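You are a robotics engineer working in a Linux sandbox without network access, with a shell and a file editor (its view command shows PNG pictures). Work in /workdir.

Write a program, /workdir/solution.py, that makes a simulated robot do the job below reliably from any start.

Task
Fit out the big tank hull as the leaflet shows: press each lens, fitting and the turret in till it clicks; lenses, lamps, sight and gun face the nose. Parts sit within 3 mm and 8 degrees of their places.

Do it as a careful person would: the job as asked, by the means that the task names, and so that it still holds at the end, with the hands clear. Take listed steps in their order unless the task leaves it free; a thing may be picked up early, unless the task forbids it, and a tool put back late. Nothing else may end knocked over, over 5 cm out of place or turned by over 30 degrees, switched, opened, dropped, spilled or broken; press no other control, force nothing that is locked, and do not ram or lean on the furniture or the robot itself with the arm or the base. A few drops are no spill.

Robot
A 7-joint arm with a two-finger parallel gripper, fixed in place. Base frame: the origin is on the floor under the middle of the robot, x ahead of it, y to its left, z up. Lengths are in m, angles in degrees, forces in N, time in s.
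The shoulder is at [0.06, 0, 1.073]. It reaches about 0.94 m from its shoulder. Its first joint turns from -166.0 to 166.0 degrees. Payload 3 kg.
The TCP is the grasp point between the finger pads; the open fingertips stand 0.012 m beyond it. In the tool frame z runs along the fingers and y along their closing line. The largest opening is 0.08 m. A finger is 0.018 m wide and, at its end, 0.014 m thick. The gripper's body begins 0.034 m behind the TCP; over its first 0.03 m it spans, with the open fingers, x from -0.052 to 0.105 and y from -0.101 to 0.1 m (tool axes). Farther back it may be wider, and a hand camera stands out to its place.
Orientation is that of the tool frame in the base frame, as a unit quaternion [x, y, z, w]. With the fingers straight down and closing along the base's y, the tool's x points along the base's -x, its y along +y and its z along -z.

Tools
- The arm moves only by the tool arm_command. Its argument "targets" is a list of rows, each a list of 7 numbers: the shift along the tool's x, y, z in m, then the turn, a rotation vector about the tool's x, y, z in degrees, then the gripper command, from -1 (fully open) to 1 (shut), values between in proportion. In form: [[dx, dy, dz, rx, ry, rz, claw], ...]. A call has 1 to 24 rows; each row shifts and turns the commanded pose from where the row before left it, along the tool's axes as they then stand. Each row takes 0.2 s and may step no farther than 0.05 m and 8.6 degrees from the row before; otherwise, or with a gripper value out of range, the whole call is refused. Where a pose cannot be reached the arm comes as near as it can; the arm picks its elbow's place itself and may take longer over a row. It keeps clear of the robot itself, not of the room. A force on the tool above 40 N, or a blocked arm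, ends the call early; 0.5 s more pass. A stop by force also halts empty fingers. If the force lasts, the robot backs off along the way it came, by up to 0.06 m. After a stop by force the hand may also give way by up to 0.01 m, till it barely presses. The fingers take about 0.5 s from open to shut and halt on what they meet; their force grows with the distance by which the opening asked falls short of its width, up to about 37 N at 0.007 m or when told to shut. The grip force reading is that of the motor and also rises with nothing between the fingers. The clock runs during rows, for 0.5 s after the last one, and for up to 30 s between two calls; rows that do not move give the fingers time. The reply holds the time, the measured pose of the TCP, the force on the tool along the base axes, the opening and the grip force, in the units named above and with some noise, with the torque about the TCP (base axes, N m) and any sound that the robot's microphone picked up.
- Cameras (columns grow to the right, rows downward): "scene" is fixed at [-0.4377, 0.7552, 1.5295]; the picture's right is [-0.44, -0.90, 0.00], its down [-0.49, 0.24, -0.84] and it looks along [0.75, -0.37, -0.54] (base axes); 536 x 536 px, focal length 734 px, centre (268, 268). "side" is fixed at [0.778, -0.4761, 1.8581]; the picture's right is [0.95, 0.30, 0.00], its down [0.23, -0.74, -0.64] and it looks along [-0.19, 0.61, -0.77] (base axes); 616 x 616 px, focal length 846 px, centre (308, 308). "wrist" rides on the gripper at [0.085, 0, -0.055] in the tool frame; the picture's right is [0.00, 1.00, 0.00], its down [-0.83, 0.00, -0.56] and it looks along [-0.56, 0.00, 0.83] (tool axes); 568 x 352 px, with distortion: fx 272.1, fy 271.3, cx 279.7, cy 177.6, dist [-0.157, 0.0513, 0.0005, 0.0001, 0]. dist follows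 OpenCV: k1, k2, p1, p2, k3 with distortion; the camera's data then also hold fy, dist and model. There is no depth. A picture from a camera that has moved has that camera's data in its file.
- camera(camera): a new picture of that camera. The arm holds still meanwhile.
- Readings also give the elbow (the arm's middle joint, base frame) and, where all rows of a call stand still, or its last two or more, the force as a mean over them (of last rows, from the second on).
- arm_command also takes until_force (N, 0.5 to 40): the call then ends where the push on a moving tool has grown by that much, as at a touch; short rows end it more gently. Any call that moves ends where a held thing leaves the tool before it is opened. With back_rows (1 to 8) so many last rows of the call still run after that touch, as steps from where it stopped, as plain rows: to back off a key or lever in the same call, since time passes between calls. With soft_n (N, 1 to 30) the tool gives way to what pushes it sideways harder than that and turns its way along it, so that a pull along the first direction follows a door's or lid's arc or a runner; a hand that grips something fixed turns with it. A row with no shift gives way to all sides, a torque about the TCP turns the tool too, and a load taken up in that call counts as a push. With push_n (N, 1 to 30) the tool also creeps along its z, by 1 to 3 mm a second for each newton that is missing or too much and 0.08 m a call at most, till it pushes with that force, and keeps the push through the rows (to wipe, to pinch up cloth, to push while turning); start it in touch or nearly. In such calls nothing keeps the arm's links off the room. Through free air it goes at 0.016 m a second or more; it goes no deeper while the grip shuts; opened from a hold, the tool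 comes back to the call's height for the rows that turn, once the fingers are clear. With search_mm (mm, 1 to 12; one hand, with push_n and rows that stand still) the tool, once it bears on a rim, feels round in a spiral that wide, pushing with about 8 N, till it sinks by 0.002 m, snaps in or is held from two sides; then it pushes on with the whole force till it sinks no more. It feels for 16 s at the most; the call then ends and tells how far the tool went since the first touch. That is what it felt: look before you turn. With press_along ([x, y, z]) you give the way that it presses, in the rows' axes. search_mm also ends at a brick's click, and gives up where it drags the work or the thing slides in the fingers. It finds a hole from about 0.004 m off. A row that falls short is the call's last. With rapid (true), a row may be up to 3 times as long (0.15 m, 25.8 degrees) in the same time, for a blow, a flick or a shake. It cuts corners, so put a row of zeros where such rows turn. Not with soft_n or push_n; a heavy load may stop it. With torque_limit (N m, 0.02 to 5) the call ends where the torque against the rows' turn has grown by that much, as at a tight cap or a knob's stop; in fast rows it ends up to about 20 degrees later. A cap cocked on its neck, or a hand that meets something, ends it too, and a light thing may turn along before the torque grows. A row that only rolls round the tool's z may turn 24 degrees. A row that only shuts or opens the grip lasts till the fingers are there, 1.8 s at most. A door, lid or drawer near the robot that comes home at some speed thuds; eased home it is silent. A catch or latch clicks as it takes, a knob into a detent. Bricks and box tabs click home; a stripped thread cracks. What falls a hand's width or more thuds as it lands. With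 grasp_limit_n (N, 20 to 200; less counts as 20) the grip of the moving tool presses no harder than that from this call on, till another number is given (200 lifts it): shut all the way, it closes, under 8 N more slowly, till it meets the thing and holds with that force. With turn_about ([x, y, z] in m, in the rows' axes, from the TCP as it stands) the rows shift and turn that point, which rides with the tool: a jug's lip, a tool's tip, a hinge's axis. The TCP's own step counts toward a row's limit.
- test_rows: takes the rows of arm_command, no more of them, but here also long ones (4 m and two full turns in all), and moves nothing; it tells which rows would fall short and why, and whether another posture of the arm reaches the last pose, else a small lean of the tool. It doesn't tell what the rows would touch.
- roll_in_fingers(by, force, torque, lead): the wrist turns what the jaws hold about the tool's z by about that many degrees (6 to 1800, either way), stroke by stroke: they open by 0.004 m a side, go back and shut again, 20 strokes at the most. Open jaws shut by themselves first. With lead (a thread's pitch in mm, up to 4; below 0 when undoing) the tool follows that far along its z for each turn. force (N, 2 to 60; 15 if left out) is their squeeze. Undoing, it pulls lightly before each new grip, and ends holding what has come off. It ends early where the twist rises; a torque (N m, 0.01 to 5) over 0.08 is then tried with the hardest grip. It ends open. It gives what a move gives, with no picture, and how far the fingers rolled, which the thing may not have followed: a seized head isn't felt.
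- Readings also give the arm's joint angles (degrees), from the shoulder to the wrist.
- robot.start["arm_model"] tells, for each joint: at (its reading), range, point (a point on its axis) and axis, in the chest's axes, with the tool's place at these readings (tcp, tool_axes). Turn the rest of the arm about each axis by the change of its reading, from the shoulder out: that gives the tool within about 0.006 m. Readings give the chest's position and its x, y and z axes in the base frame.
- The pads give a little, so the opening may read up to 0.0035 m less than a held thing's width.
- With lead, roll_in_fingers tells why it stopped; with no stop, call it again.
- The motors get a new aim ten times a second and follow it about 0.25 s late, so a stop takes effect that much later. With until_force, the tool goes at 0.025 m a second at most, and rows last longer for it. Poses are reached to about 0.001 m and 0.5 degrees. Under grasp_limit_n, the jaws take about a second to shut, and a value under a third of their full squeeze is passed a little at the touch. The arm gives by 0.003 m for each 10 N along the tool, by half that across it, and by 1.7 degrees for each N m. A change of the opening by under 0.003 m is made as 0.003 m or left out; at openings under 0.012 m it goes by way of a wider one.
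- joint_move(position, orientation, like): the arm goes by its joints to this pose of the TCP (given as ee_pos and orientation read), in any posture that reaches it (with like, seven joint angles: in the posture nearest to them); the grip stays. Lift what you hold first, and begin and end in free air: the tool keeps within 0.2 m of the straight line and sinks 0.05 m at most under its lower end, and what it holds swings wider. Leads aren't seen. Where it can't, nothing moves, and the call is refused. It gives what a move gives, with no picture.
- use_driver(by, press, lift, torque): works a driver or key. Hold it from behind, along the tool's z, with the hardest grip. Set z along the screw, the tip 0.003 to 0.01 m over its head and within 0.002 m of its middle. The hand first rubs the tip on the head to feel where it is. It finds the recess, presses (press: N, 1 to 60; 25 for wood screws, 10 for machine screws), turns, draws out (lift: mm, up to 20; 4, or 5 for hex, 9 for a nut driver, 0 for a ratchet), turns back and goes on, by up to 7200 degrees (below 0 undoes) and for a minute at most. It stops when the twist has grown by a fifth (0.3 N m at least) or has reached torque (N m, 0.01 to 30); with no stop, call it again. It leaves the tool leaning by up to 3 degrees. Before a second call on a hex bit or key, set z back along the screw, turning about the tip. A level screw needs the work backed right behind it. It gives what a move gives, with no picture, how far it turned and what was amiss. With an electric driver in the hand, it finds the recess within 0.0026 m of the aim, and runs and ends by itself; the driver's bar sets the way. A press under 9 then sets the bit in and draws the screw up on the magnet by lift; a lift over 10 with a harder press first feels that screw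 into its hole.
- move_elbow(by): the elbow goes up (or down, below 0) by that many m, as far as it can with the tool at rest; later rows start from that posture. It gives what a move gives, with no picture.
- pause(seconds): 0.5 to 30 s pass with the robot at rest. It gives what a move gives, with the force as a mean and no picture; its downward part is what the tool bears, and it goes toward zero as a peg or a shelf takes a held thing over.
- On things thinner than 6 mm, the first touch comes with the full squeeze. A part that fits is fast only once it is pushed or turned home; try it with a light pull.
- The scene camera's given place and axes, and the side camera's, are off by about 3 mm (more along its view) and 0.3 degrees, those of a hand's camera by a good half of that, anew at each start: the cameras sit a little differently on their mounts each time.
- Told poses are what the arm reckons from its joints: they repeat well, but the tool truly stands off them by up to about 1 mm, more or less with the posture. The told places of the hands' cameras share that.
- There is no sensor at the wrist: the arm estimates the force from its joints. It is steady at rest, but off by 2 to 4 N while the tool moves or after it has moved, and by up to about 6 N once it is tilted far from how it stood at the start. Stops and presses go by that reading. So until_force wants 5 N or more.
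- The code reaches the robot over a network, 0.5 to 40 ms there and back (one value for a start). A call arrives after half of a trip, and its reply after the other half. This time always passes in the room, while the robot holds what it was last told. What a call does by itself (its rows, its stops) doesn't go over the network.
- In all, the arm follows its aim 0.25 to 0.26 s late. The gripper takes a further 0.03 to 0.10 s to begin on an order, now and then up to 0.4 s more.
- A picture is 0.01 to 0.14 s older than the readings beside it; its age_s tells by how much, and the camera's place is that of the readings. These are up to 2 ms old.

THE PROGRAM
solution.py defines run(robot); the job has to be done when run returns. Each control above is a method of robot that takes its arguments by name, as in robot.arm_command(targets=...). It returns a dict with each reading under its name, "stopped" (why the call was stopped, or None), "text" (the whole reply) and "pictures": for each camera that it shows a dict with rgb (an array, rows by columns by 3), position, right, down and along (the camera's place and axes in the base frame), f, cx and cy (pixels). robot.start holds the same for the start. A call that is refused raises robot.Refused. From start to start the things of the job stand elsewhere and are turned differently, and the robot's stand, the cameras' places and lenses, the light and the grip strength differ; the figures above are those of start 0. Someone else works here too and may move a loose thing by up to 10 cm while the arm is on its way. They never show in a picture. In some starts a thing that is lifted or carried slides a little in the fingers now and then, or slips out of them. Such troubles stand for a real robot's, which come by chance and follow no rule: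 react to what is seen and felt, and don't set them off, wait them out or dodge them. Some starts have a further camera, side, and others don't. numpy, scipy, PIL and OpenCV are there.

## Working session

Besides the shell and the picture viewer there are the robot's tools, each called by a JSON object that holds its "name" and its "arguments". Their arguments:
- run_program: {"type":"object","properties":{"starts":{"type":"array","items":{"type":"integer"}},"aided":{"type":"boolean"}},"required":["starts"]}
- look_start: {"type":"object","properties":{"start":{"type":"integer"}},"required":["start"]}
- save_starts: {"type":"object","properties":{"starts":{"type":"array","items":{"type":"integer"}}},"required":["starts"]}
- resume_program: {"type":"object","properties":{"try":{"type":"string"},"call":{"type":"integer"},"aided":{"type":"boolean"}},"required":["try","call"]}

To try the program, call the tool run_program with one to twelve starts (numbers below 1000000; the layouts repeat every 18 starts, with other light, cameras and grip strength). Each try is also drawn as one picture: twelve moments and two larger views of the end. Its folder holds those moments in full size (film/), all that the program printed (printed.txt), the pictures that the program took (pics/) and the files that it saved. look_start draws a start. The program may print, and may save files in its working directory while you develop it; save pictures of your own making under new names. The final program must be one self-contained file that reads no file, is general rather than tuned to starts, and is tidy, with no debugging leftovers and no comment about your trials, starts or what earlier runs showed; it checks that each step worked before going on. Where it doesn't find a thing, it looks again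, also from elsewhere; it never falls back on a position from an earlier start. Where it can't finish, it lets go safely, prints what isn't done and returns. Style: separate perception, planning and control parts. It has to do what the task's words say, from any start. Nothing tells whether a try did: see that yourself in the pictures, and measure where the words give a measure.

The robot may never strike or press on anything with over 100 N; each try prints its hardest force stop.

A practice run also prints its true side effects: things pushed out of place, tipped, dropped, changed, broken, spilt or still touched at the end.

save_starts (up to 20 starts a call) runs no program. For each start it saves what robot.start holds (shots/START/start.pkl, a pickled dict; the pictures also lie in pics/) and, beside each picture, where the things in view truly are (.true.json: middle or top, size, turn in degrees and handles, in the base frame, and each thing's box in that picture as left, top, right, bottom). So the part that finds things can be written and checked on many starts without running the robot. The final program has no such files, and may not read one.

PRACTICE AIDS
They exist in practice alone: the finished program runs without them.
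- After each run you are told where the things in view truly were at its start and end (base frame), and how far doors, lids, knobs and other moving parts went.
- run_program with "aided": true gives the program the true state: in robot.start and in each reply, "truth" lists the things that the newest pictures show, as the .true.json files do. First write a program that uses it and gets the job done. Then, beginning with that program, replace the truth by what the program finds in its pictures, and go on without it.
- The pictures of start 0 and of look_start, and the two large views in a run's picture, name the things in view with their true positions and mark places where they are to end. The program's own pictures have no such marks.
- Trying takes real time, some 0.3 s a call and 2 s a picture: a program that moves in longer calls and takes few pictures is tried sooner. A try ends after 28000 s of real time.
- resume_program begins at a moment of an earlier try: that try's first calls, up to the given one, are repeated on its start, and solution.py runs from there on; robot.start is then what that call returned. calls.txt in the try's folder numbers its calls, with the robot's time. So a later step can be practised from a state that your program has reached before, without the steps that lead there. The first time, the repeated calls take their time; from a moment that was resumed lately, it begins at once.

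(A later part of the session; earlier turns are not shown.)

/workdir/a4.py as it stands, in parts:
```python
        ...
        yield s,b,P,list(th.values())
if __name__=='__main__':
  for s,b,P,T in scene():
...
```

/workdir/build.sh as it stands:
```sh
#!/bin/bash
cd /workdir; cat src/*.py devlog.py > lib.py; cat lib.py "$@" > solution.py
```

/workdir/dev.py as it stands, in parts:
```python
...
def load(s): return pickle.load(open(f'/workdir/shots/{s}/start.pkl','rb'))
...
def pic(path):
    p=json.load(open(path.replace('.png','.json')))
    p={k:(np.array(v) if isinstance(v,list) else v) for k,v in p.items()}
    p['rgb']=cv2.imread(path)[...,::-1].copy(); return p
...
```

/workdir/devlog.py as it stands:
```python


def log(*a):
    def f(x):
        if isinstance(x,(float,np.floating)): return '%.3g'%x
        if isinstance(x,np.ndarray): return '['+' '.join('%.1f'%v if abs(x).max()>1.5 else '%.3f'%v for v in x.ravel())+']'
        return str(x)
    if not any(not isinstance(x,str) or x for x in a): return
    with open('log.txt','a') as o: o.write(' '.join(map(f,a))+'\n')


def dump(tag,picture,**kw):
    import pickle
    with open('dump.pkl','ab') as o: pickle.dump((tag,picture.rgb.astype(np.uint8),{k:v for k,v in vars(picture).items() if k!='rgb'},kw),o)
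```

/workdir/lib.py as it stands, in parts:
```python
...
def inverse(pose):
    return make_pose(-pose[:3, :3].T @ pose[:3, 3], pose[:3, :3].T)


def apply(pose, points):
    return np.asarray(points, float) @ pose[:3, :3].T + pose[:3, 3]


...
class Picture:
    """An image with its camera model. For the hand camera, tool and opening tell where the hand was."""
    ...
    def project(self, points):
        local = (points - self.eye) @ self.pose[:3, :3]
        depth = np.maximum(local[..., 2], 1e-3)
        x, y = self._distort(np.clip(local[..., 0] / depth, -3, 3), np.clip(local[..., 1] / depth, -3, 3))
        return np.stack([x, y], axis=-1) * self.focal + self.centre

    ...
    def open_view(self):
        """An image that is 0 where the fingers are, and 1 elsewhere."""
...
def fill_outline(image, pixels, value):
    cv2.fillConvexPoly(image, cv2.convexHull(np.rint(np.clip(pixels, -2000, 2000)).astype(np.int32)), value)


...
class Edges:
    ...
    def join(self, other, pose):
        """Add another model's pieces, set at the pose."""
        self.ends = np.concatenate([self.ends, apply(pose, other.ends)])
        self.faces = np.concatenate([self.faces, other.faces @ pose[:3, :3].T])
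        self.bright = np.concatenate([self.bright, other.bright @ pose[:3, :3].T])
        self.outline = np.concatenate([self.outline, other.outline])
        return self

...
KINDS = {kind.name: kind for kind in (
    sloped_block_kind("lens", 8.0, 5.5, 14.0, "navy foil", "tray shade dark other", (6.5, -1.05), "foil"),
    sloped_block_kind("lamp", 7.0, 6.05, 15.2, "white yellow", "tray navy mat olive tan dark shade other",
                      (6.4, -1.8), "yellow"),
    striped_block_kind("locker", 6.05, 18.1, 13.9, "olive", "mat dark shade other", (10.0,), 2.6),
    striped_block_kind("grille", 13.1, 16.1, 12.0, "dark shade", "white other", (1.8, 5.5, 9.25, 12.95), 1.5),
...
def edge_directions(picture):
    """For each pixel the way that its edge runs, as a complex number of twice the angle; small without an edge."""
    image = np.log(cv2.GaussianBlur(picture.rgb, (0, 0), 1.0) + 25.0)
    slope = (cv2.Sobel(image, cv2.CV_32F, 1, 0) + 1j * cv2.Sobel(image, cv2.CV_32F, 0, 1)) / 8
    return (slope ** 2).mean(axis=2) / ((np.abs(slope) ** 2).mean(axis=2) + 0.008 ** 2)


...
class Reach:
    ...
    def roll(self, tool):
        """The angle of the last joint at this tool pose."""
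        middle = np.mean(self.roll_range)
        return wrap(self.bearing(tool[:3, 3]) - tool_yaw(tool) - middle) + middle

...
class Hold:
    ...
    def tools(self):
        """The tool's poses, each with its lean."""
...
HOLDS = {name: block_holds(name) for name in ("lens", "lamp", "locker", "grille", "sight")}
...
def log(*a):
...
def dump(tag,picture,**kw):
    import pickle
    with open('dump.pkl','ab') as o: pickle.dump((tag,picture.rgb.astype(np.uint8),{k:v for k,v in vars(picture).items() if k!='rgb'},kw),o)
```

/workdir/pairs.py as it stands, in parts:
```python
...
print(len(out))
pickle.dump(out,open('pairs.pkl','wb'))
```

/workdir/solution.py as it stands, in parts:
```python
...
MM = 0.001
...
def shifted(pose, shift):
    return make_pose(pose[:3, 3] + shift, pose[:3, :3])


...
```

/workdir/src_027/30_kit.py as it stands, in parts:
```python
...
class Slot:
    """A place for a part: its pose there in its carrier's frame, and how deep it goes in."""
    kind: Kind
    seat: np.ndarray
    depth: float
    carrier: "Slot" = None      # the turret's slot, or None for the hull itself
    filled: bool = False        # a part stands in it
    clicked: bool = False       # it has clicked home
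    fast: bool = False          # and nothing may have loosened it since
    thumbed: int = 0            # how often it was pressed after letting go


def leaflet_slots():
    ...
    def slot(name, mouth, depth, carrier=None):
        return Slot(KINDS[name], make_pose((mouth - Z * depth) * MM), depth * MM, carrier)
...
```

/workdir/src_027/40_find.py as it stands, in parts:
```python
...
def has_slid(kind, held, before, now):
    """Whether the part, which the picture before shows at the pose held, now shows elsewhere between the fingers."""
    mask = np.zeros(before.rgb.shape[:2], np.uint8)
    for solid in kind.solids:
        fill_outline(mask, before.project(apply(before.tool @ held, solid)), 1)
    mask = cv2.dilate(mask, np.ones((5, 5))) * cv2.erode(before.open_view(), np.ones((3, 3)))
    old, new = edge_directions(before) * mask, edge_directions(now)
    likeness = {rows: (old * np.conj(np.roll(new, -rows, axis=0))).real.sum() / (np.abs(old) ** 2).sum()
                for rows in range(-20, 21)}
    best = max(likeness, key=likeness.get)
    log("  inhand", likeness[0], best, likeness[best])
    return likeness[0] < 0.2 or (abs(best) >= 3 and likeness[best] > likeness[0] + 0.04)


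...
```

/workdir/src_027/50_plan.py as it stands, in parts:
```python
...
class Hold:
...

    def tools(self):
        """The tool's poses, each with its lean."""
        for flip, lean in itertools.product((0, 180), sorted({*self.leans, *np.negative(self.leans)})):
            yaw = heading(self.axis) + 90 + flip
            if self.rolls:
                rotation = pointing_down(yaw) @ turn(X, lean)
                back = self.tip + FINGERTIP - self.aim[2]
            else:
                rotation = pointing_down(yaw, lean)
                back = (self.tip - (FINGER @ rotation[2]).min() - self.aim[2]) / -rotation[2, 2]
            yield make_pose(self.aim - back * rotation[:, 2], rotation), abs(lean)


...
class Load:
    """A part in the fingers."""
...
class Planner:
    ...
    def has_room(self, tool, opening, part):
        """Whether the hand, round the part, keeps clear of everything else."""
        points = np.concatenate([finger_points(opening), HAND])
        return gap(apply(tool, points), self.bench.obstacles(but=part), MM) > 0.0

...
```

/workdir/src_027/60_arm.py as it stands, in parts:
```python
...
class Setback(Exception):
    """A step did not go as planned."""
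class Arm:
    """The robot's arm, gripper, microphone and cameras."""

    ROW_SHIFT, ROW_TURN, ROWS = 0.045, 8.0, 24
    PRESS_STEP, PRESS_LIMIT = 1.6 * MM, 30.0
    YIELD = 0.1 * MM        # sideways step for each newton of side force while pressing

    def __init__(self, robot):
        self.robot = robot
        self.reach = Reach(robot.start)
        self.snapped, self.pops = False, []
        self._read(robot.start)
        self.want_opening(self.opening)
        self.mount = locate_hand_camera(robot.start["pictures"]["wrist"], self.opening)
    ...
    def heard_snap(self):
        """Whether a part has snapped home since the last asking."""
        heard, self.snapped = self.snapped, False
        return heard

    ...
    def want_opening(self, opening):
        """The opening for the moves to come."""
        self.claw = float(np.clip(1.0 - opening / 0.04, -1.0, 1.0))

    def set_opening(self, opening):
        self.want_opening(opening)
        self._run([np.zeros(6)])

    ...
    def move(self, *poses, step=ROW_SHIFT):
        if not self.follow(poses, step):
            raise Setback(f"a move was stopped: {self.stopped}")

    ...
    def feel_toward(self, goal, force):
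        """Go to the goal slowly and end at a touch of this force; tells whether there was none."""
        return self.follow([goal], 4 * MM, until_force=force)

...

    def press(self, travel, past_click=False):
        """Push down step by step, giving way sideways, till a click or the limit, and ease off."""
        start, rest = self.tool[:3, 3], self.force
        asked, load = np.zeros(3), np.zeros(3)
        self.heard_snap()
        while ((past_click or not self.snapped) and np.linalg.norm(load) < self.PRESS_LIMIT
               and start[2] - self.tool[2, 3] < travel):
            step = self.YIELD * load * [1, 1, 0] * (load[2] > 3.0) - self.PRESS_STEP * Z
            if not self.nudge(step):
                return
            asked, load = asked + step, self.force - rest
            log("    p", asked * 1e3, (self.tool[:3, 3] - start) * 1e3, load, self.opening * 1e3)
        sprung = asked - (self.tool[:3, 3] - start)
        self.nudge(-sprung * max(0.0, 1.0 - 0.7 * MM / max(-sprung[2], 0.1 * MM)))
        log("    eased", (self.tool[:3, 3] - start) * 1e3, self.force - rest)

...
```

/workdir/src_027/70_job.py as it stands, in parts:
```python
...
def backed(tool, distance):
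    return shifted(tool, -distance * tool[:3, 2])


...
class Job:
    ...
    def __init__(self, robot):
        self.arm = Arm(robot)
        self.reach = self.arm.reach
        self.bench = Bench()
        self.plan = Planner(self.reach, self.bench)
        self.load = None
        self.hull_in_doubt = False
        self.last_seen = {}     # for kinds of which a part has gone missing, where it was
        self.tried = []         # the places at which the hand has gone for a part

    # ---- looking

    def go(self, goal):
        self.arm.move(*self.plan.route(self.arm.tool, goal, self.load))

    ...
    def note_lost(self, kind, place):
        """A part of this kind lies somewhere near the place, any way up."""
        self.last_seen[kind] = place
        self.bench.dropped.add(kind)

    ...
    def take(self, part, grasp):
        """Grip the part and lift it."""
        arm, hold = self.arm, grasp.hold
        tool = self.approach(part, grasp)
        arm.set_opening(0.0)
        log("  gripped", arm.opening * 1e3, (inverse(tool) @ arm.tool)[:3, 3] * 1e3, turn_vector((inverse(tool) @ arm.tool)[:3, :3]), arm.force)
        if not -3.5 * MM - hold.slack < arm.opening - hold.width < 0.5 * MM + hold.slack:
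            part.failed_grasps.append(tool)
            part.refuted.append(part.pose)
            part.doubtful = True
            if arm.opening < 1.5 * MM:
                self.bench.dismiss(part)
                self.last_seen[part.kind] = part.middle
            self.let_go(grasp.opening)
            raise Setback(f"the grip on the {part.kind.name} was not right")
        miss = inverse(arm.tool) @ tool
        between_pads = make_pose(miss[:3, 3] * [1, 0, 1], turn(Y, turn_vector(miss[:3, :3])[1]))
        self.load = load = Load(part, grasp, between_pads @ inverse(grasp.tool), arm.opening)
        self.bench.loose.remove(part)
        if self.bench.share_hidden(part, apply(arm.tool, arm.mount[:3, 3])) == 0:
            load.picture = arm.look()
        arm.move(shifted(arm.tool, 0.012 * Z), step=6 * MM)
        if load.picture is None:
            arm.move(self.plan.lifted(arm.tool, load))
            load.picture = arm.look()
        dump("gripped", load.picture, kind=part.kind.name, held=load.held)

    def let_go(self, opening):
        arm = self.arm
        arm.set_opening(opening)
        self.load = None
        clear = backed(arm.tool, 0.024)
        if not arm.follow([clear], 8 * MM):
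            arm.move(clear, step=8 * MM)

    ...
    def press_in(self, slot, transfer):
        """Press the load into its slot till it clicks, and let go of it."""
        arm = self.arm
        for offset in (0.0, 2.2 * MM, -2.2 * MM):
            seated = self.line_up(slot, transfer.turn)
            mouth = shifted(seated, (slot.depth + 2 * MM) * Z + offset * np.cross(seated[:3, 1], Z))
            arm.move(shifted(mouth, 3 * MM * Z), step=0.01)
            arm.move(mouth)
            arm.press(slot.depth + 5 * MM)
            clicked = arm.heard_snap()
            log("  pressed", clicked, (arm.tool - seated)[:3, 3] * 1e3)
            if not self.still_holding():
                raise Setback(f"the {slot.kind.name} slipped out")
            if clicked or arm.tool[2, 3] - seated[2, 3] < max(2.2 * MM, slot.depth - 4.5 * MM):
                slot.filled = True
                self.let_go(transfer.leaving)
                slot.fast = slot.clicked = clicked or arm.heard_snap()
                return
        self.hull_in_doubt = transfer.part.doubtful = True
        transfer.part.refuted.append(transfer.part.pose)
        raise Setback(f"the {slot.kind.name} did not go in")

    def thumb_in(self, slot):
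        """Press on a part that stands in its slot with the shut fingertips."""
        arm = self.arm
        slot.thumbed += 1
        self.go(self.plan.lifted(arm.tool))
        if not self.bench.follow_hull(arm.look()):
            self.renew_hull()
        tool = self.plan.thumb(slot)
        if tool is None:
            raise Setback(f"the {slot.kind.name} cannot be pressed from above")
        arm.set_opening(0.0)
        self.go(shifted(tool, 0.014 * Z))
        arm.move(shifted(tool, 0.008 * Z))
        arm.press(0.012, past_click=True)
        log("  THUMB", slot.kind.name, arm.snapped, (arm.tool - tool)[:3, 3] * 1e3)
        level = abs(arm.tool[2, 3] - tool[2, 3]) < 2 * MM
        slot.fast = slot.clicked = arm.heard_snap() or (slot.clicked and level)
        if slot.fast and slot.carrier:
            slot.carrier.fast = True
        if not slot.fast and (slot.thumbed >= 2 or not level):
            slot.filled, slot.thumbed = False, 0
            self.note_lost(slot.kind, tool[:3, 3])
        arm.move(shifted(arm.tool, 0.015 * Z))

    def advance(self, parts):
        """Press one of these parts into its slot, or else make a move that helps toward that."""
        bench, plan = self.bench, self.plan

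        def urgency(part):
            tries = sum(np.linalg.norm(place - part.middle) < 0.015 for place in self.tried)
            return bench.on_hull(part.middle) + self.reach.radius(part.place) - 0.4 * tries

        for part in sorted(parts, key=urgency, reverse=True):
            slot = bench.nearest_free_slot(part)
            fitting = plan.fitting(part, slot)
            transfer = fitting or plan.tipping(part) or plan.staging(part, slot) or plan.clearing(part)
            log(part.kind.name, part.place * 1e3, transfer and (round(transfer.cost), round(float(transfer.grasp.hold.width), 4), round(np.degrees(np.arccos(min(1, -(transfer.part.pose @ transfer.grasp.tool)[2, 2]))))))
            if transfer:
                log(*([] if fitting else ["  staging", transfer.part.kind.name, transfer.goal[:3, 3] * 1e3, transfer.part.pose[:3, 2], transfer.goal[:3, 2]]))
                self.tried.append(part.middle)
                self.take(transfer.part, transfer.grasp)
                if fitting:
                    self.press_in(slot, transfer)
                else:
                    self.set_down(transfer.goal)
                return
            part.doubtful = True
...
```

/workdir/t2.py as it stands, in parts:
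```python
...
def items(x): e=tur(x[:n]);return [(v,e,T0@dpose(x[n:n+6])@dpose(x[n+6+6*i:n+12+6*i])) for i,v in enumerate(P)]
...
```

```bash
cd /workdir; ./build.sh; cat > t14.py <<'E'
import pickle,sys
import lib
from lib import *
import dev
lib.log=lambda *a:None
def mk(v):
    p=Picture.__new__(Picture);p.__dict__.update(v);p.rgb=p.rgb.astype(np.float32);return p
def pairs():
    L=pickle.load(open('pairs.pkl','rb'))
    t=[x for x in L if x[0].startswith('028_138') and x[1]=='turret'][0]
    def P(n):
        d=dev.pic('runs/027_start138/pics/%s_wrist.png'%n);v=dict(t[3]);v['rgb']=d['rgb'];return v
    hold=HOLDS['turret'][1];held=[inverse(tool) for tool,lean in hold.tools() if lean==14 and tool[1,2]>0 and tool[1,0]<0][0]
    L.append(('027_138','turret',held,P('325'),P('329')))
    return L
def rowslope(picture):
    image=np.log(cv2.GaussianBlur(picture.rgb,(0,0),1.0)+25.0)
    dx,dy=cv2.Sobel(image,cv2.CV_32F,1,0)/8,cv2.Sobel(image,cv2.CV_32F,0,1)/8
    return (dy**2-0*dx**2).mean(axis=2)/((dx**2+dy**2).mean(axis=2)+0.008**2)
def measure(kind,held,before,now):
    mask=np.zeros(before.rgb.shape[:2],np.uint8)
    for solid in kind.solids: fill_outline(mask,before.project(apply(before.tool@held,solid)),1)
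    mask=cv2.dilate(mask,np.ones((5,5)))*cv2.erode(before.open_view(),np.ones((3,3)))
    old,new=edge_directions(before)*mask,edge_directions(now)
    like={r:(old*np.conj(np.roll(new,-r,axis=0))).real.sum()/(np.abs(old)**2).sum() for r in range(-20,21)}
    best=max(like,key=like.get)
    o=(like[0],best,like[best])
    old=old*(old.real<0)
    S=np.arange(-40,41)
    T=np.stack([(old*np.conj(np.roll(new,-r,axis=0))).real.sum(axis=1) for r in S],axis=1)/(np.abs(old)**2).sum()
    w=(np.abs(old)**2).sum(axis=1);c=np.cumsum(w)/w.sum();r0,r1=np.searchsorted(c,[.1,.9])
    share=(np.arange(len(w))-r0)/max(r1-r0,1)
    res={}
    for a in range(-20,21):
        for b in range(-20,21):
            res[a,b]=T[np.arange(len(w)),np.clip(np.rint(a+(b-a)*share).astype(int)+40,0,80)].sum()
    near=max(v for k,v in res.items() if max(abs(k[0]),abs(k[1]))<=2)
    k=max(res,key=res.get)
    return o,(near,k,res[k])
if __name__=='__main__':
    out=[]
    for name,kn,held,a,b in pairs():
        out.append((name,kn)+measure(KINDS[kn],held,mk(a),mk(b)))
    pickle.dump(out,open('t14.pkl','wb'))
    for name,kn,o,n in out:
        oldflag=o[0]<.2 or (abs(o[1])>=3 and o[2]>o[0]+.04)
        if oldflag or n[2]>n[0]+0.01 or n[0]<.3: print(name,kn,'OLD' if oldflag else '   ','%.2f %d %.2f'%o,'| %.2f %s %.2f'%n)
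E
time OMP_NUM_THREADS=1 python t14.py
```

```text
020_100_29 sight     0.36 0 0.36 | 0.45 (-6, 1) 0.46
020_103_3 lens     0.41 1 0.44 | 0.46 (-14, 16) 0.51
020_103_7 lamp     0.60 0 0.60 | 0.64 (-7, 1) 0.72
020_103_17 drum     0.43 -1 0.43 | 0.53 (19, -20) 0.56
020_103_24 cupola     0.57 0 0.57 | 0.63 (-15, 3) 0.68
020_104_9 locker     0.37 -3 0.40 | 0.43 (-1, -3) 0.44
020_105_5 lamp     0.47 0 0.47 | 0.52 (-9, 0) 0.53
020_105_7 lamp     0.50 0 0.50 | 0.55 (-8, 3) 0.59
020_106_15 grille OLD 0.49 -6 0.59 | 0.59 (-5, -6) 0.67
020_106_19 drum OLD 0.25 -4 0.45 | 0.41 (-3, -5) 0.51
020_107_9 locker     0.54 0 0.54 | 0.63 (-7, 2) 0.68
020_109_4 lens     0.29 1 0.32 | 0.47 (3, 1) 0.48
020_109_6 lamp     0.36 -2 0.43 | 0.49 (-4, -1) 0.51
020_109_8 lamp     0.28 -1 0.30 | 0.37 (-6, 1) 0.40
020_109_24 cupola     0.38 0 0.38 | 0.40 (-15, 2) 0.44
020_110_5 lamp     0.54 0 0.54 | 0.51 (5, -7) 0.53
022_102_11 locker OLD 0.02 17 0.18 | -0.01 (20, -20) 0.27
022_102_17 locker OLD 0.10 13 0.10 | 0.15 (-19, 1) 0.23
022_102_19 locker OLD 0.12 -1 0.13 | 0.21 (-15, 1) 0.28
022_102_21 locker OLD 0.14 -1 0.15 | 0.23 (-17, 1) 0.31
022_102_23 locker OLD 0.15 1 0.16 | 0.25 (18, -20) 0.29
022_102_25 grille OLD 0.02 -20 0.10 | 0.08 (8, -20) 0.17
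022_102_31 grille OLD 0.08 18 0.10 | 0.01 (4, 17) 0.14
022_102_33 grille OLD 0.15 0 0.15 | 0.09 (5, 16) 0.18
022_102_35 grille OLD 0.10 5 0.12 | 0.13 (-5, 2) 0.18
022_102_37 grille OLD 0.15 3 0.15 | 0.21 (-5, 5) 0.25
022_102_43 drum OLD 0.13 12 0.15 | 0.36 (0, -20) 0.37
022_102_54 cupola OLD -0.04 -13 0.11 | 0.02 (12, -15) 0.25
022_108_5 lamp OLD 0.08 0 0.08 | 0.15 (9, -20) 0.23
022_108_22 grille OLD 0.00 -20 0.17 | 0.05 (5, -19) 0.22
022_108_36 cupola OLD 0.02 -9 0.10 | 0.10 (-15, 20) 0.25
022_108_48 sight OLD 0.12 -20 0.18 | 0.20 (14, -20) 0.33
022_110_9 locker OLD 0.08 -12 0.20 | 0.05 (18, 18) 0.29
022_110_25 drum OLD 0.03 6 0.13 | 0.14 (5, 16) 0.25
022_110_35 cupola OLD 0.00 -19 0.15 | 0.13 (11, -20) 0.36
022_110_43 sight OLD 0.14 -20 0.18 | 0.23 (-2, 20) 0.35
022_111_11 locker OLD 0.03 11 0.18 | 0.02 (19, -15) 0.27
022_111_17 locker     0.26 1 0.27 | 0.32 (-20, 0) 0.34
022_111_21 grille OLD -0.01 -19 0.11 | 0.06 (12, -20) 0.21
022_111_27 grille     0.37 0 0.37 | 0.25 (-4, 0) 0.25
022_111_29 drum     0.24 1 0.26 | 0.32 (2, -20) 0.46
022_111_43 sight OLD 0.08 -20 0.19 | 0.17 (-16, -20) 0.32
023_100_13 locker OLD 0.06 11 0.18 | 0.07 (18, -19) 0.33
023_100_23 grille OLD 0.01 -20 0.09 | 0.07 (6, -19) 0.16
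023_100_29 grille     0.42 0 0.42 | 0.29 (-3, 3) 0.30
023_100_33 drum OLD 0.04 8 0.07 | 0.10 (-9, 16) 0.18
023_100_47 sight OLD 0.06 17 0.18 | 0.17 (17, -20) 0.41
023_102_11 locker OLD 0.00 20 0.17 | -0.03 (19, -18) 0.26
023_102_23 grille OLD 0.05 -20 0.14 | 0.10 (7, -20) 0.26
023_102_35 drum OLD 0.06 5 0.13 | 0.28 (3, 5) 0.35
023_102_46 cupola OLD 0.01 -15 0.12 | 0.06 (12, -15) 0.32
023_103_1 lens OLD 0.35 3 0.44 | 0.52 (-3, -20) 0.61
023_103_59 lamp     0.53 0 0.53 | 0.61 (-3, 0) 0.62
023_103_61 lamp     0.54 0 0.54 | 0.56 (-8, 0) 0.58
023_103_63 locker OLD 0.04 20 0.26 | 0.00 (19, 20) 0.33
023_103_75 grille OLD -0.01 -20 0.09 | 0.07 (10, -20) 0.20
023_103_90 cupola OLD -0.02 -15 0.18 | 0.07 (-20, -6) 0.34
023_103_96 cupola     0.57 0 0.57 | 0.53 (-18, 2) 0.62
023_105_5 lamp     0.48 0 0.48 | 0.51 (-5, 0) 0.53
023_105_7 lamp     0.48 1 0.50 | 0.55 (-15, 5) 0.59
023_105_9 locker OLD 0.12 -19 0.32 | 0.12 (-20, -19) 0.42
023_105_19 grille     0.25 -2 0.26 | 0.51 (6, -20) 0.57
023_105_77 drum OLD 0.07 -9 0.19 | 0.11 (17, -20) 0.35
023_105_95 sight OLD 0.06 -20 0.28 | 0.22 (14, -18) 0.43
023_107_3 lens OLD 0.12 -18 0.28 | 0.23 (-18, -20) 0.43
023_107_85 locker     0.56 0 0.56 | 0.66 (-4, 2) 0.67
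023_107_87 locker OLD 0.18 5 0.24 | 0.22 (-20, -17) 0.39
023_107_105 drum OLD 0.26 -6 0.58 | 0.29 (-6, -6) 0.54
023_107_111 cupola OLD -0.01 -15 0.14 | 0.07 (-15, -18) 0.28
023_107_119 sight OLD 0.11 -20 0.23 | 0.27 (14, -20) 0.36
023_110_9 locker OLD 0.09 19 0.18 | 0.07 (19, -19) 0.30
023_110_29 drum OLD 0.10 4 0.16 | 0.24 (5, 3) 0.27
023_110_39 cupola OLD -0.01 11 0.13 | 0.14 (12, -2) 0.34
023_110_51 sight     0.20 1 0.21 | 0.28 (12, -20) 0.33
024_112_3 lens     0.38 0 0.38 | 0.49 (-16, 5) 0.51
024_112_5 lamp     0.45 0 0.45 | 0.49 (-6, 0) 0.50
024_112_9 locker OLD 0.25 -5 0.49 | 0.42 (-14, -3) 0.58
024_112_13 locker     0.54 0 0.54 | 0.62 (-5, 1) 0.64
024_113_1 lens     0.59 0 0.59 | 0.65 (-20, 1) 0.67
024_113_24 cupola     0.47 0 0.47 | 0.48 (-15, 3) 0.51
024_117_9 locker     0.62 0 0.62 | 0.64 (-6, 2) 0.67
024_118_29 sight     0.32 0 0.32 | 0.42 (-9, -1) 0.45
024_120_9 locker     0.47 0 0.47 | 0.50 (3, 0) 0.51
024_121_3 lens     0.44 1 0.46 | 0.49 (4, 13) 0.51
024_122_23 cupola     0.52 0 0.52 | 0.47 (-15, 2) 0.53
024_123_7 lamp     0.43 0 0.43 | 0.51 (-18, 7) 0.62
025_102_11 locker OLD 0.05 17 0.19 | 0.04 (16, -16) 0.28
025_102_42 grille OLD 0.03 -16 0.15 | 0.09 (11, -20) 0.23
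025_102_52 drum     0.39 0 0.39 | 0.41 (19, -20) 0.46
025_102_54 drum OLD 0.12 4 0.14 | 0.34 (1, 5) 0.37
025_102_72 cupola OLD 0.04 10 0.12 | 0.10 (10, -20) 0.27
025_102_88 cupola     0.27 0 0.27 | 0.26 (-19, 11) 0.27
025_103_1 lens     0.39 2 0.44 | 0.55 (-6, -20) 0.60
025_103_7 lens     0.53 0 0.53 | 0.56 (-18, 16) 0.66
025_103_50 lamp     0.56 0 0.56 | 0.60 (-7, 1) 0.65
025_103_52 locker OLD 0.06 -20 0.18 | 0.07 (-6, 20) 0.31
025_103_76 grille OLD -0.01 -20 0.10 | 0.03 (10, -20) 0.17
025_103_99 cupola OLD -0.06 -19 0.26 | -0.01 (-20, -18) 0.41
025_103_105 cupola     0.60 0 0.60 | 0.58 (-16, 3) 0.68
025_105_7 lamp     0.47 0 0.47 | 0.50 (-9, 3) 0.52
025_105_9 locker OLD 0.13 -19 0.33 | 0.14 (-20, -19) 0.46
025_105_19 grille     0.26 -2 0.27 | 0.52 (5, -17) 0.58
025_105_37 drum OLD 0.07 -19 0.18 | 0.14 (-20, -20) 0.28
025_105_50 cupola     0.56 0 0.56 | 0.53 (-18, 2) 0.55
025_105_52 sight OLD 0.05 -20 0.26 | 0.17 (16, -20) 0.47
025_107_3 lens OLD 0.16 -20 0.28 | 0.26 (-19, -20) 0.41
025_107_23 locker     0.54 0 0.54 | 0.64 (-5, 1) 0.68
025_107_25 locker OLD 0.12 -18 0.13 | 0.12 (-20, -17) 0.29
025_107_51 cupola OLD -0.02 -13 0.13 | 0.10 (11, -16) 0.31
025_107_65 cupola     0.41 0 0.41 | 0.40 (-14, 20) 0.42
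025_107_67 sight OLD 0.16 -2 0.18 | 0.28 (-5, 19) 0.40
025_124_5 lamp OLD 0.06 -20 0.18 | 0.11 (12, -20) 0.34
025_124_19 locker OLD 0.07 13 0.22 | 0.04 (19, -15) 0.30
025_124_27 locker OLD 0.36 -5 0.53 | 0.43 (-4, -5) 0.53
025_124_33 grille OLD -0.02 -20 0.17 | 0.03 (14, -20) 0.24
025_124_47 cupola OLD -0.05 -20 0.14 | 0.04 (11, -20) 0.29
025_125_5 lamp OLD 0.13 -17 0.19 | 0.21 (-16, -18) 0.35
025_125_15 locker     0.55 0 0.55 | 0.63 (-4, 1) 0.64
025_125_19 grille OLD -0.01 -20 0.16 | 0.04 (12, -20) 0.19
025_125_29 drum OLD 0.14 -20 0.22 | 0.23 (-20, -19) 0.37
025_125_35 drum OLD 0.48 -3 0.62 | 0.65 (-3, -3) 0.68
025_125_62 drum OLD 0.35 -3 0.46 | 0.51 (-1, -3) 0.52
025_125_70 sight OLD 0.14 -11 0.18 | 0.23 (13, -20) 0.42
026_102_11 locker OLD 0.01 20 0.15 | -0.01 (18, -13) 0.25
026_102_19 grille OLD 0.02 -20 0.14 | 0.07 (5, -19) 0.19
026_102_31 drum OLD 0.12 1 0.13 | 0.33 (-2, 4) 0.36
026_102_42 cupola OLD 0.00 -15 0.09 | 0.07 (11, -2) 0.22
026_102_48 cupola     0.30 1 0.30 | 0.30 (-19, 16) 0.32
026_103_1 lens     0.41 1 0.42 | 0.52 (6, -19) 0.56
026_103_61 lens     0.52 0 0.52 | 0.60 (-19, 15) 0.68
026_103_132 lamp     0.52 0 0.52 | 0.55 (-5, 1) 0.57
026_103_134 locker OLD 0.12 16 0.23 | 0.09 (16, -18) 0.35
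026_103_146 grille OLD -0.03 -20 0.11 | 0.04 (6, -20) 0.18
026_103_165 cupola OLD -0.05 -16 0.21 | -0.00 (-15, -19) 0.38
026_103_175 cupola     0.57 0 0.57 | 0.56 (-14, 1) 0.59
026_126_3 lens OLD 0.18 -20 0.38 | 0.28 (-18, -20) 0.53
026_126_18 locker OLD 0.01 17 0.25 | -0.01 (19, -19) 0.36
026_126_28 locker     0.52 -2 0.63 | 0.61 (-3, -1) 0.62
026_126_32 grille OLD 0.06 -18 0.21 | 0.12 (10, -20) 0.28
026_126_40 drum     0.22 -6 0.24 | 0.31 (8, -20) 0.53
026_126_52 cupola     0.53 0 0.53 | 0.51 (-15, 3) 0.54
026_127_3 lens OLD 0.05 -19 0.39 | 0.16 (-20, -19) 0.50
026_127_13 lamp     0.42 0 0.42 | 0.45 (-13, 8) 0.50
026_127_15 locker OLD 0.18 -17 0.33 | 0.19 (-16, -20) 0.50
026_127_35 cupola OLD -0.03 -16 0.20 | 0.07 (-19, -2) 0.36
026_127_41 cupola     0.45 -1 0.46 | 0.45 (-14, 2) 0.50
026_127_43 sight OLD 0.09 -20 0.25 | 0.19 (14, -20) 0.47
026_127_49 sight     0.38 0 0.38 | 0.49 (-5, 1) 0.53
028_135_9 locker     0.57 0 0.57 | 0.59 (-4, 1) 0.62
028_135_32 cupola     0.52 0 0.52 | 0.42 (-14, 2) 0.60
027_138 turret     0.23 7 0.26 | 0.23 (20, -2) 0.31
real	0m59.476s
user	0m55.349s
sys	0m3.063s
```

```bash
cd /workdir; cat > pstat2.py <<'E'
import sys,re,glob,numpy as np
num=lambda l:[float(x) for x in re.findall(r'-?\d+\.?\d*(?:e-?\d+)?',l)]
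D=dict(turret=9.7,cupola=7,drum=3.3);n=0
for f in sorted(sum((glob.glob('runs/%s*/log.txt'%a) for a in sys.argv[1:]),[])):
    P=[]
    for l in open(f):
        t=l.split()
        if re.match(r'[a-z]+ \[',l): kind=t[0]
        elif l.startswith('    p'): P.append(num(l))
        elif t[0]=='eased': E=num(l)
        elif t[0]=='pressed':
            v=num(l);P=np.array(P);h=P[:,5]-E[2]+v[2];F=np.linalg.norm(P[:,6:9],axis=1);n+=1
            if ((F>6.5)&(h>0.55*D.get(kind,3.7))).any() or t[1]=='False':
                print(f[5:-8],kind,t[1],' '.join('%.1f:%.0f'%x for x in zip(h,F) if x[1]>3))
            P=[]
        elif t[0]=='THUMB': P=[]
print(n)
E
python pstat2.py 017 019 020 024 028 023 025 026; python - <<'E'
import pickle
for name,kn,o,n in pickle.load(open('/workdir/t14.pkl','rb')):
    old=o[0]<.2 or (abs(o[1])>=3 and o[2]>o[0]+.04);new=o[0]<.2 or (abs(o[1])>=3 and o[2]>o[0]*1.06)
    if old!=new or (kn=='turret' and o[0]<.42): print(name,kn,old,new,'%.3f %d %.3f'%o)
E
```

```text
017_start55 turret True 10.1:6 6.9:7 5.4:5 3.5:6 2.4:6 2.1:7 1.5:9 1.3:11 1.1:16 1.1:17 0.1:20
017_start57 cupola True 4.4:5 4.3:7 4.1:12 -0.3:7
017_start57 sight True 2.1:7 2.0:8 2.0:11 1.2:13 1.1:15 0.3:19
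017_start59 locker True 3.1:4 3.1:7 3.1:11 2.7:11 2.7:13 1.6:14
017_start59 cupola True 4.0:5 3.9:7 -0.4:3
017_start60 sight True 2.2:3 2.1:6 2.1:9 2.0:14 2.0:14 1.9:17 1.8:20 1.7:23 0.1:22
017_start62 turret False 12.0:4 11.8:5 11.9:9 11.7:13 11.3:17 10.9:20 10.2:23 8.4:24 6.8:26 6.4:29 6.0:28 5.6:29 5.6:32
017_start67 sight False -0.5:5 -0.5:9 -0.5:11 -0.6:14 -0.6:15 -2.1:16 -2.1:19 -2.1:20 -2.1:23 -2.1:26 -2.1:27 -2.2:30
017_start70 cupola True 7.8:5 7.8:9 3.3:4 3.0:6 2.5:9 2.3:12 2.3:14 1.5:15
019_start74 turret False 10.9:3 10.5:8 9.5:10 8.0:11 7.4:14 7.4:15 7.4:18 7.3:21 7.1:24 7.0:26 6.8:30
019_start74 turret False 9.2:4 9.1:6 9.0:10 9.0:12 9.0:16 9.0:18 9.0:22 8.8:26 8.7:29 8.4:32
019_start74 turret False 7.2:5 7.1:7 6.8:11 6.8:14 6.8:15 6.8:19 6.7:23 6.7:25 6.6:29 6.5:31
019_start77 cupola True 4.2:5 3.9:8 1.1:5 1.1:9 1.0:11 1.0:13 0.9:15 -0.4:16
019_start83 cupola True 4.5:4 4.4:6 4.2:10 -0.7:6
020_start102 grille False 2.3:3 2.2:7 2.2:9 2.2:12 2.2:14 2.2:16 2.2:20 2.2:20 2.0:23 1.9:25 0.5:25 0.4:27 0.3:30 0.1:32
020_start104 locker True 2.7:3 2.4:7 2.3:8 2.3:11 2.1:13 2.0:15 1.0:17
023_start102 cupola False 6.2:6 6.2:8 6.2:12 6.2:13 6.2:16 6.1:20 6.0:21 5.0:22 3.6:23 3.2:24 3.1:27 3.2:30 3.2:33
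023_start103 drum True 1.9:9 1.9:10 1.8:16 1.8:18 1.8:23 1.7:25 -0.4:25
023_start107 locker False 0.0:4 0.0:9 0.0:10 0.0:14 -0.1:16 -0.1:19 -0.1:23 -0.1:26 -0.1:29 -0.1:31
023_start107 cupola True 4.3:4 4.3:9 4.2:10 4.0:14 -0.1:7
024_start114 grille False 2.6:5 2.6:7 2.5:9 2.5:11 2.4:16 2.2:19 2.2:20 1.9:22 1.5:22 0.9:26 0.9:28 0.9:31
024_start115 cupola True 5.3:4 4.9:5 4.0:9 0.8:5 0.7:9 0.7:10 0.6:13 0.6:14 0.3:18 -0.6:18
024_start121 drum True 2.0:3 1.9:7 1.9:12 1.8:17 1.7:19 0.1:18
025_start102 cupola False 15.2:5 15.2:7 15.1:11 15.0:12 14.9:15 14.6:17 14.2:19 13.1:18 12.4:20 12.4:24 12.3:25
025_start107 cupola True 4.2:6 4.2:8 3.9:11 3.8:14 -0.9:7
025_start125 drum True 2.5:3 2.0:5 2.0:8 2.0:9 2.0:12 1.9:14 1.9:18 0.8:21
025_start125 cupola True 4.5:3 4.4:7 -0.5:4
028_start135 cupola True 4.0:5 3.9:7 3.6:10 -0.7:6
849
020_102_21 turret False False 0.353 0 0.353
020_104_9 locker False True 0.365 -3 0.402
020_109_22 turret False False 0.367 0 0.367
022_102_52 turret False False 0.363 0 0.363
022_111_39 turret False False 0.402 0 0.402
023_102_44 turret False False 0.357 0 0.357
025_102_70 turret False False 0.354 0 0.354
026_102_40 turret False False 0.344 0 0.344
026_126_40 drum False True 0.221 -6 0.236
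027_138 turret False True 0.231 7 0.264
```

```bash
cd /workdir; python - <<'E'
import re
def sub(f,a,b):
    s=open(f).read();assert s.count(a)==1,(f,a,s.count(a));open(f,'w').write(s.replace(a,b))
sub('src/60_arm.py','''    PRESS_STEP, PRESS_LIMIT = 1.6 * MM, 30.0
''','''    PRESS_STEP, LIGHT_PUSH, FIRM_PUSH = 1.6 * MM, 7.5, 30.0
''')
sub('src/60_arm.py','''    def press(self, travel, past_click=False):
        """Push down step by step, giving way sideways, till a click or the limit, and ease off."""
        start, rest = self.tool[:3, 3], self.force
        asked, load = np.zeros(3), np.zeros(3)
        self.heard_snap()
        while ((past_click or not self.snapped) and np.linalg.norm(load) < self.PRESS_LIMIT
               and start[2] - self.tool[2, 3] < travel):
''','''    def press(self, travel, free_run=0.0, past_click=False):
        """Push down step by step, giving way sideways, till a click or the limit, and ease off.

        Over the free run nothing should resist, so there a light push is the limit.
        """
        start, rest = self.tool[:3, 3], self.force
        asked, load, sunk = np.zeros(3), np.zeros(3), 0.0
        self.heard_snap()
        while ((past_click or not self.snapped) and sunk < travel
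               and np.linalg.norm(load) < (self.LIGHT_PUSH if sunk < free_run else self.FIRM_PUSH)):
''')
sub('src/60_arm.py','''            asked, load = asked + step, self.force - rest
''','''            asked, load, sunk = asked + step, self.force - rest, start[2] - self.tool[2, 3]
''')
sub('src/40_find.py','likeness[best] > likeness[0] + 0.04)','likeness[best] > 1.08 * likeness[0])')
sub('src/30_kit.py','''    thumbed: int = 0            # how often it was pressed after letting go
''','''    thumbed: int = 0            # how often it was pressed after letting go
    refusals: int = 0           # how often a part would not go in
''')
sub('src/70_job.py','''        self.tried = []         # the places at which the hand has gone for a part
''','''        self.tried = []         # the places at which the hand has gone for a part
        self.transfers = {}     # for filled slots, how the part was brought there
''')
sub('src/70_job.py','''        """Press the load into its slot till it clicks, and let go of it."""
        arm = self.arm
        for offset''','''        """Press the load into its slot till it clicks, and let go of it. Where it meets the rim, shift it a little."""
        arm = self.arm
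        free_run = 2 * MM + 0.3 * slot.depth - 0.5 * MM * slot.refusals
        for offset''')
sub('src/70_job.py','arm.press(slot.depth + 5 * MM)','arm.press(slot.depth + 5 * MM, free_run)')
sub('src/70_job.py','''                slot.filled = True
                self.let_go''','''                slot.filled, self.transfers[slot] = True, transfer
                self.let_go''')
sub('src/70_job.py','''        self.hull_in_doubt = transfer.part.doubtful = True
        transfer.part.refuted''','''        slot.refusals += 1
        self.hull_in_doubt = transfer.part.doubtful = True
        transfer.part.refuted''')
sub('src/70_job.py','''        if not slot.fast and (slot.thumbed >= 2 or not level):
            slot.filled, slot.thumbed = False, 0
            self.note_lost(slot.kind, tool[:3, 3])
        arm.move(shifted(arm.tool, 0.015 * Z))
''','''        arm.move(shifted(arm.tool, 0.015 * Z))
        if not slot.fast and (slot.thumbed >= 2 or not level):
            self.pull_out(slot)

    def pull_out(self, slot):
        """Take a part that will not click out of its slot, in the grasp that brought it there."""
        arm, transfer = self.arm, self.transfers.pop(slot)
        part, grasp, seat = transfer.part, transfer.grasp, self.bench.seat(slot)
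        slot.filled, slot.clicked, slot.thumbed = False, False, 0
        self.note_lost(slot.kind, seat[:3, 3])
        tool = shifted(seat @ transfer.turn @ grasp.tool, 1.5 * MM * Z)
        if self.plan.has_room(tool, transfer.leaving, part):
            arm.want_opening(transfer.leaving)
            self.go(backed(tool, 0.03))
            if arm.feel_toward(tool, 7.0):
                arm.set_opening(0.0)
            log("  PULL", slot.kind.name, arm.opening * 1e3, (arm.tool - tool)[:3, 3] * 1e3)
            if arm.stopped or not grasp.hold.matches(arm.opening):
                self.let_go(transfer.leaving)
            else:
                self.load, part.doubtful = Load(part, grasp, inverse(grasp.tool), arm.opening), True
                arm.move(shifted(arm.tool, 0.012 * Z), step=3 * MM)
        raise Setback(f"the {slot.kind.name} did not click")
''')
sub('src/70_job.py','''        arm, hold = self.arm, grasp.hold
        tool = self.approach''','''        arm = self.arm
        tool = self.approach''')
sub('src/70_job.py','if not -3.5 * MM - hold.slack < arm.opening - hold.width < 0.5 * MM + hold.slack:','if not grasp.hold.matches(arm.opening):')
sub('src/50_plan.py','''    def tools(self):
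''','''    def matches(self, opening):
        """Whether the shut fingers, at this opening, have the part as meant. Their pads give a little."""
        return -3.5 * MM - self.slack < opening - self.width < 0.5 * MM + self.slack

    def tools(self):
''')
E
cat > h_off.py <<'E'

# development only: spoil the first line-up of each slot
_press_in,_line_up,_press=Job.press_in,Job.line_up,Arm.press
_seen={}
def _pi(self,slot,transfer):
    i=self.bench.slots.index(slot);n=_seen[i]=_seen.get(i,0)+1
    self._bias=(2.8*MM*(1 if (i//2+self._k)%2 else -1)*(1.3 if slot.kind.name=='turret' else 1)) if n==1 else 0.0
    self.arm._hard=n==1 and (i+self._k//2)%2==0
    log("  BIAS",self._bias*1e3,"hard" if self.arm._hard else "")
    return _press_in(self,slot,transfer)
def _lu(self,slot,turned):
    s=_line_up(self,slot,turned)
    return shifted(s,self._bias*np.cross(s[:3,1],Z))
def _pr(self,travel,free_run=0.0,past_click=False):
    return _press(self,travel,0.0 if self._hard else free_run,past_click)
Job.press_in,Job.line_up,Arm.press=_pi,_lu,_pr
_run=run
def run(robot):
    Job._k=int(abs(robot.start["joint angles"][0])*10)%4
    Arm._hard=False
    _run(robot)
E
./build.sh h_off.py; python -m py_compile solution.py; cat summ.py
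```

```text
import sys,re,glob
num=lambda l:[float(x) for x in re.findall(r'-?\d+\.?\d*(?:e-?\d+)?',l)]
for f in sorted(glob.glob('runs/%s*/log.txt'%sys.argv[1])):
    out=[];last=None;kind=''
    for l in open(f):
        t=l.split()
        if l.startswith('floor'): out.append('z'+t[1])
        elif re.match(r'[a-z]+ \[',l): kind=t[0][:3]
        elif l.startswith('    p'): last=num(l)
        elif t[0]=='pressed':
            v=num(l);F=sum(x*x for x in last[6:9])**.5
            if t[1]=='False' or F>25 or max(map(abs,v))>1.6: out.append('%s %s F%.0f (%.1f %.1f %.1f)'%(kind,t[1][0],F,*v))
        elif t[0]=='inhand':
            v=num(l)
            if v[0]<.3 or abs(v[1])>=3: out.append('%s inhand %s'%(kind,v))
        elif 0:
            v=num(l)
            if v[-3]>1.8 and v[-1]>v[-2]: out.append('%s inhand m%.1f %.2f/%.2f (%.1f %.1f %.0f)'%(kind,v[-3],v[-2],v[-1],v[10],v[12],v[14]))
        elif t[0]=='hull' and (float(t[1])<.64 or max(map(abs,num(l)[2:5]))>2.5): out.append(kind+' '+l.strip())
        elif t[0]=='INSPECT': out.append('I %s %s %s z%s'%(t[1][:3],t[2][0],t[3],l.strip().split()[-1][:-1]))
        elif t[0]=='DROP': out.append('\n   DROP '+t[1])
        elif t[0] in('THUMB','SLID','SETBACK','staging','LOST') or (t[0]=='!' and 'snap' not in l and 'as much as was asked' not in l) or (t[0]=='seek' and kind): out.append(kind+' '+(t[0] if t[0]=='staging' else l.strip()[:70]))
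    print(f.split('/')[1][4:],' | '.join(out))
```

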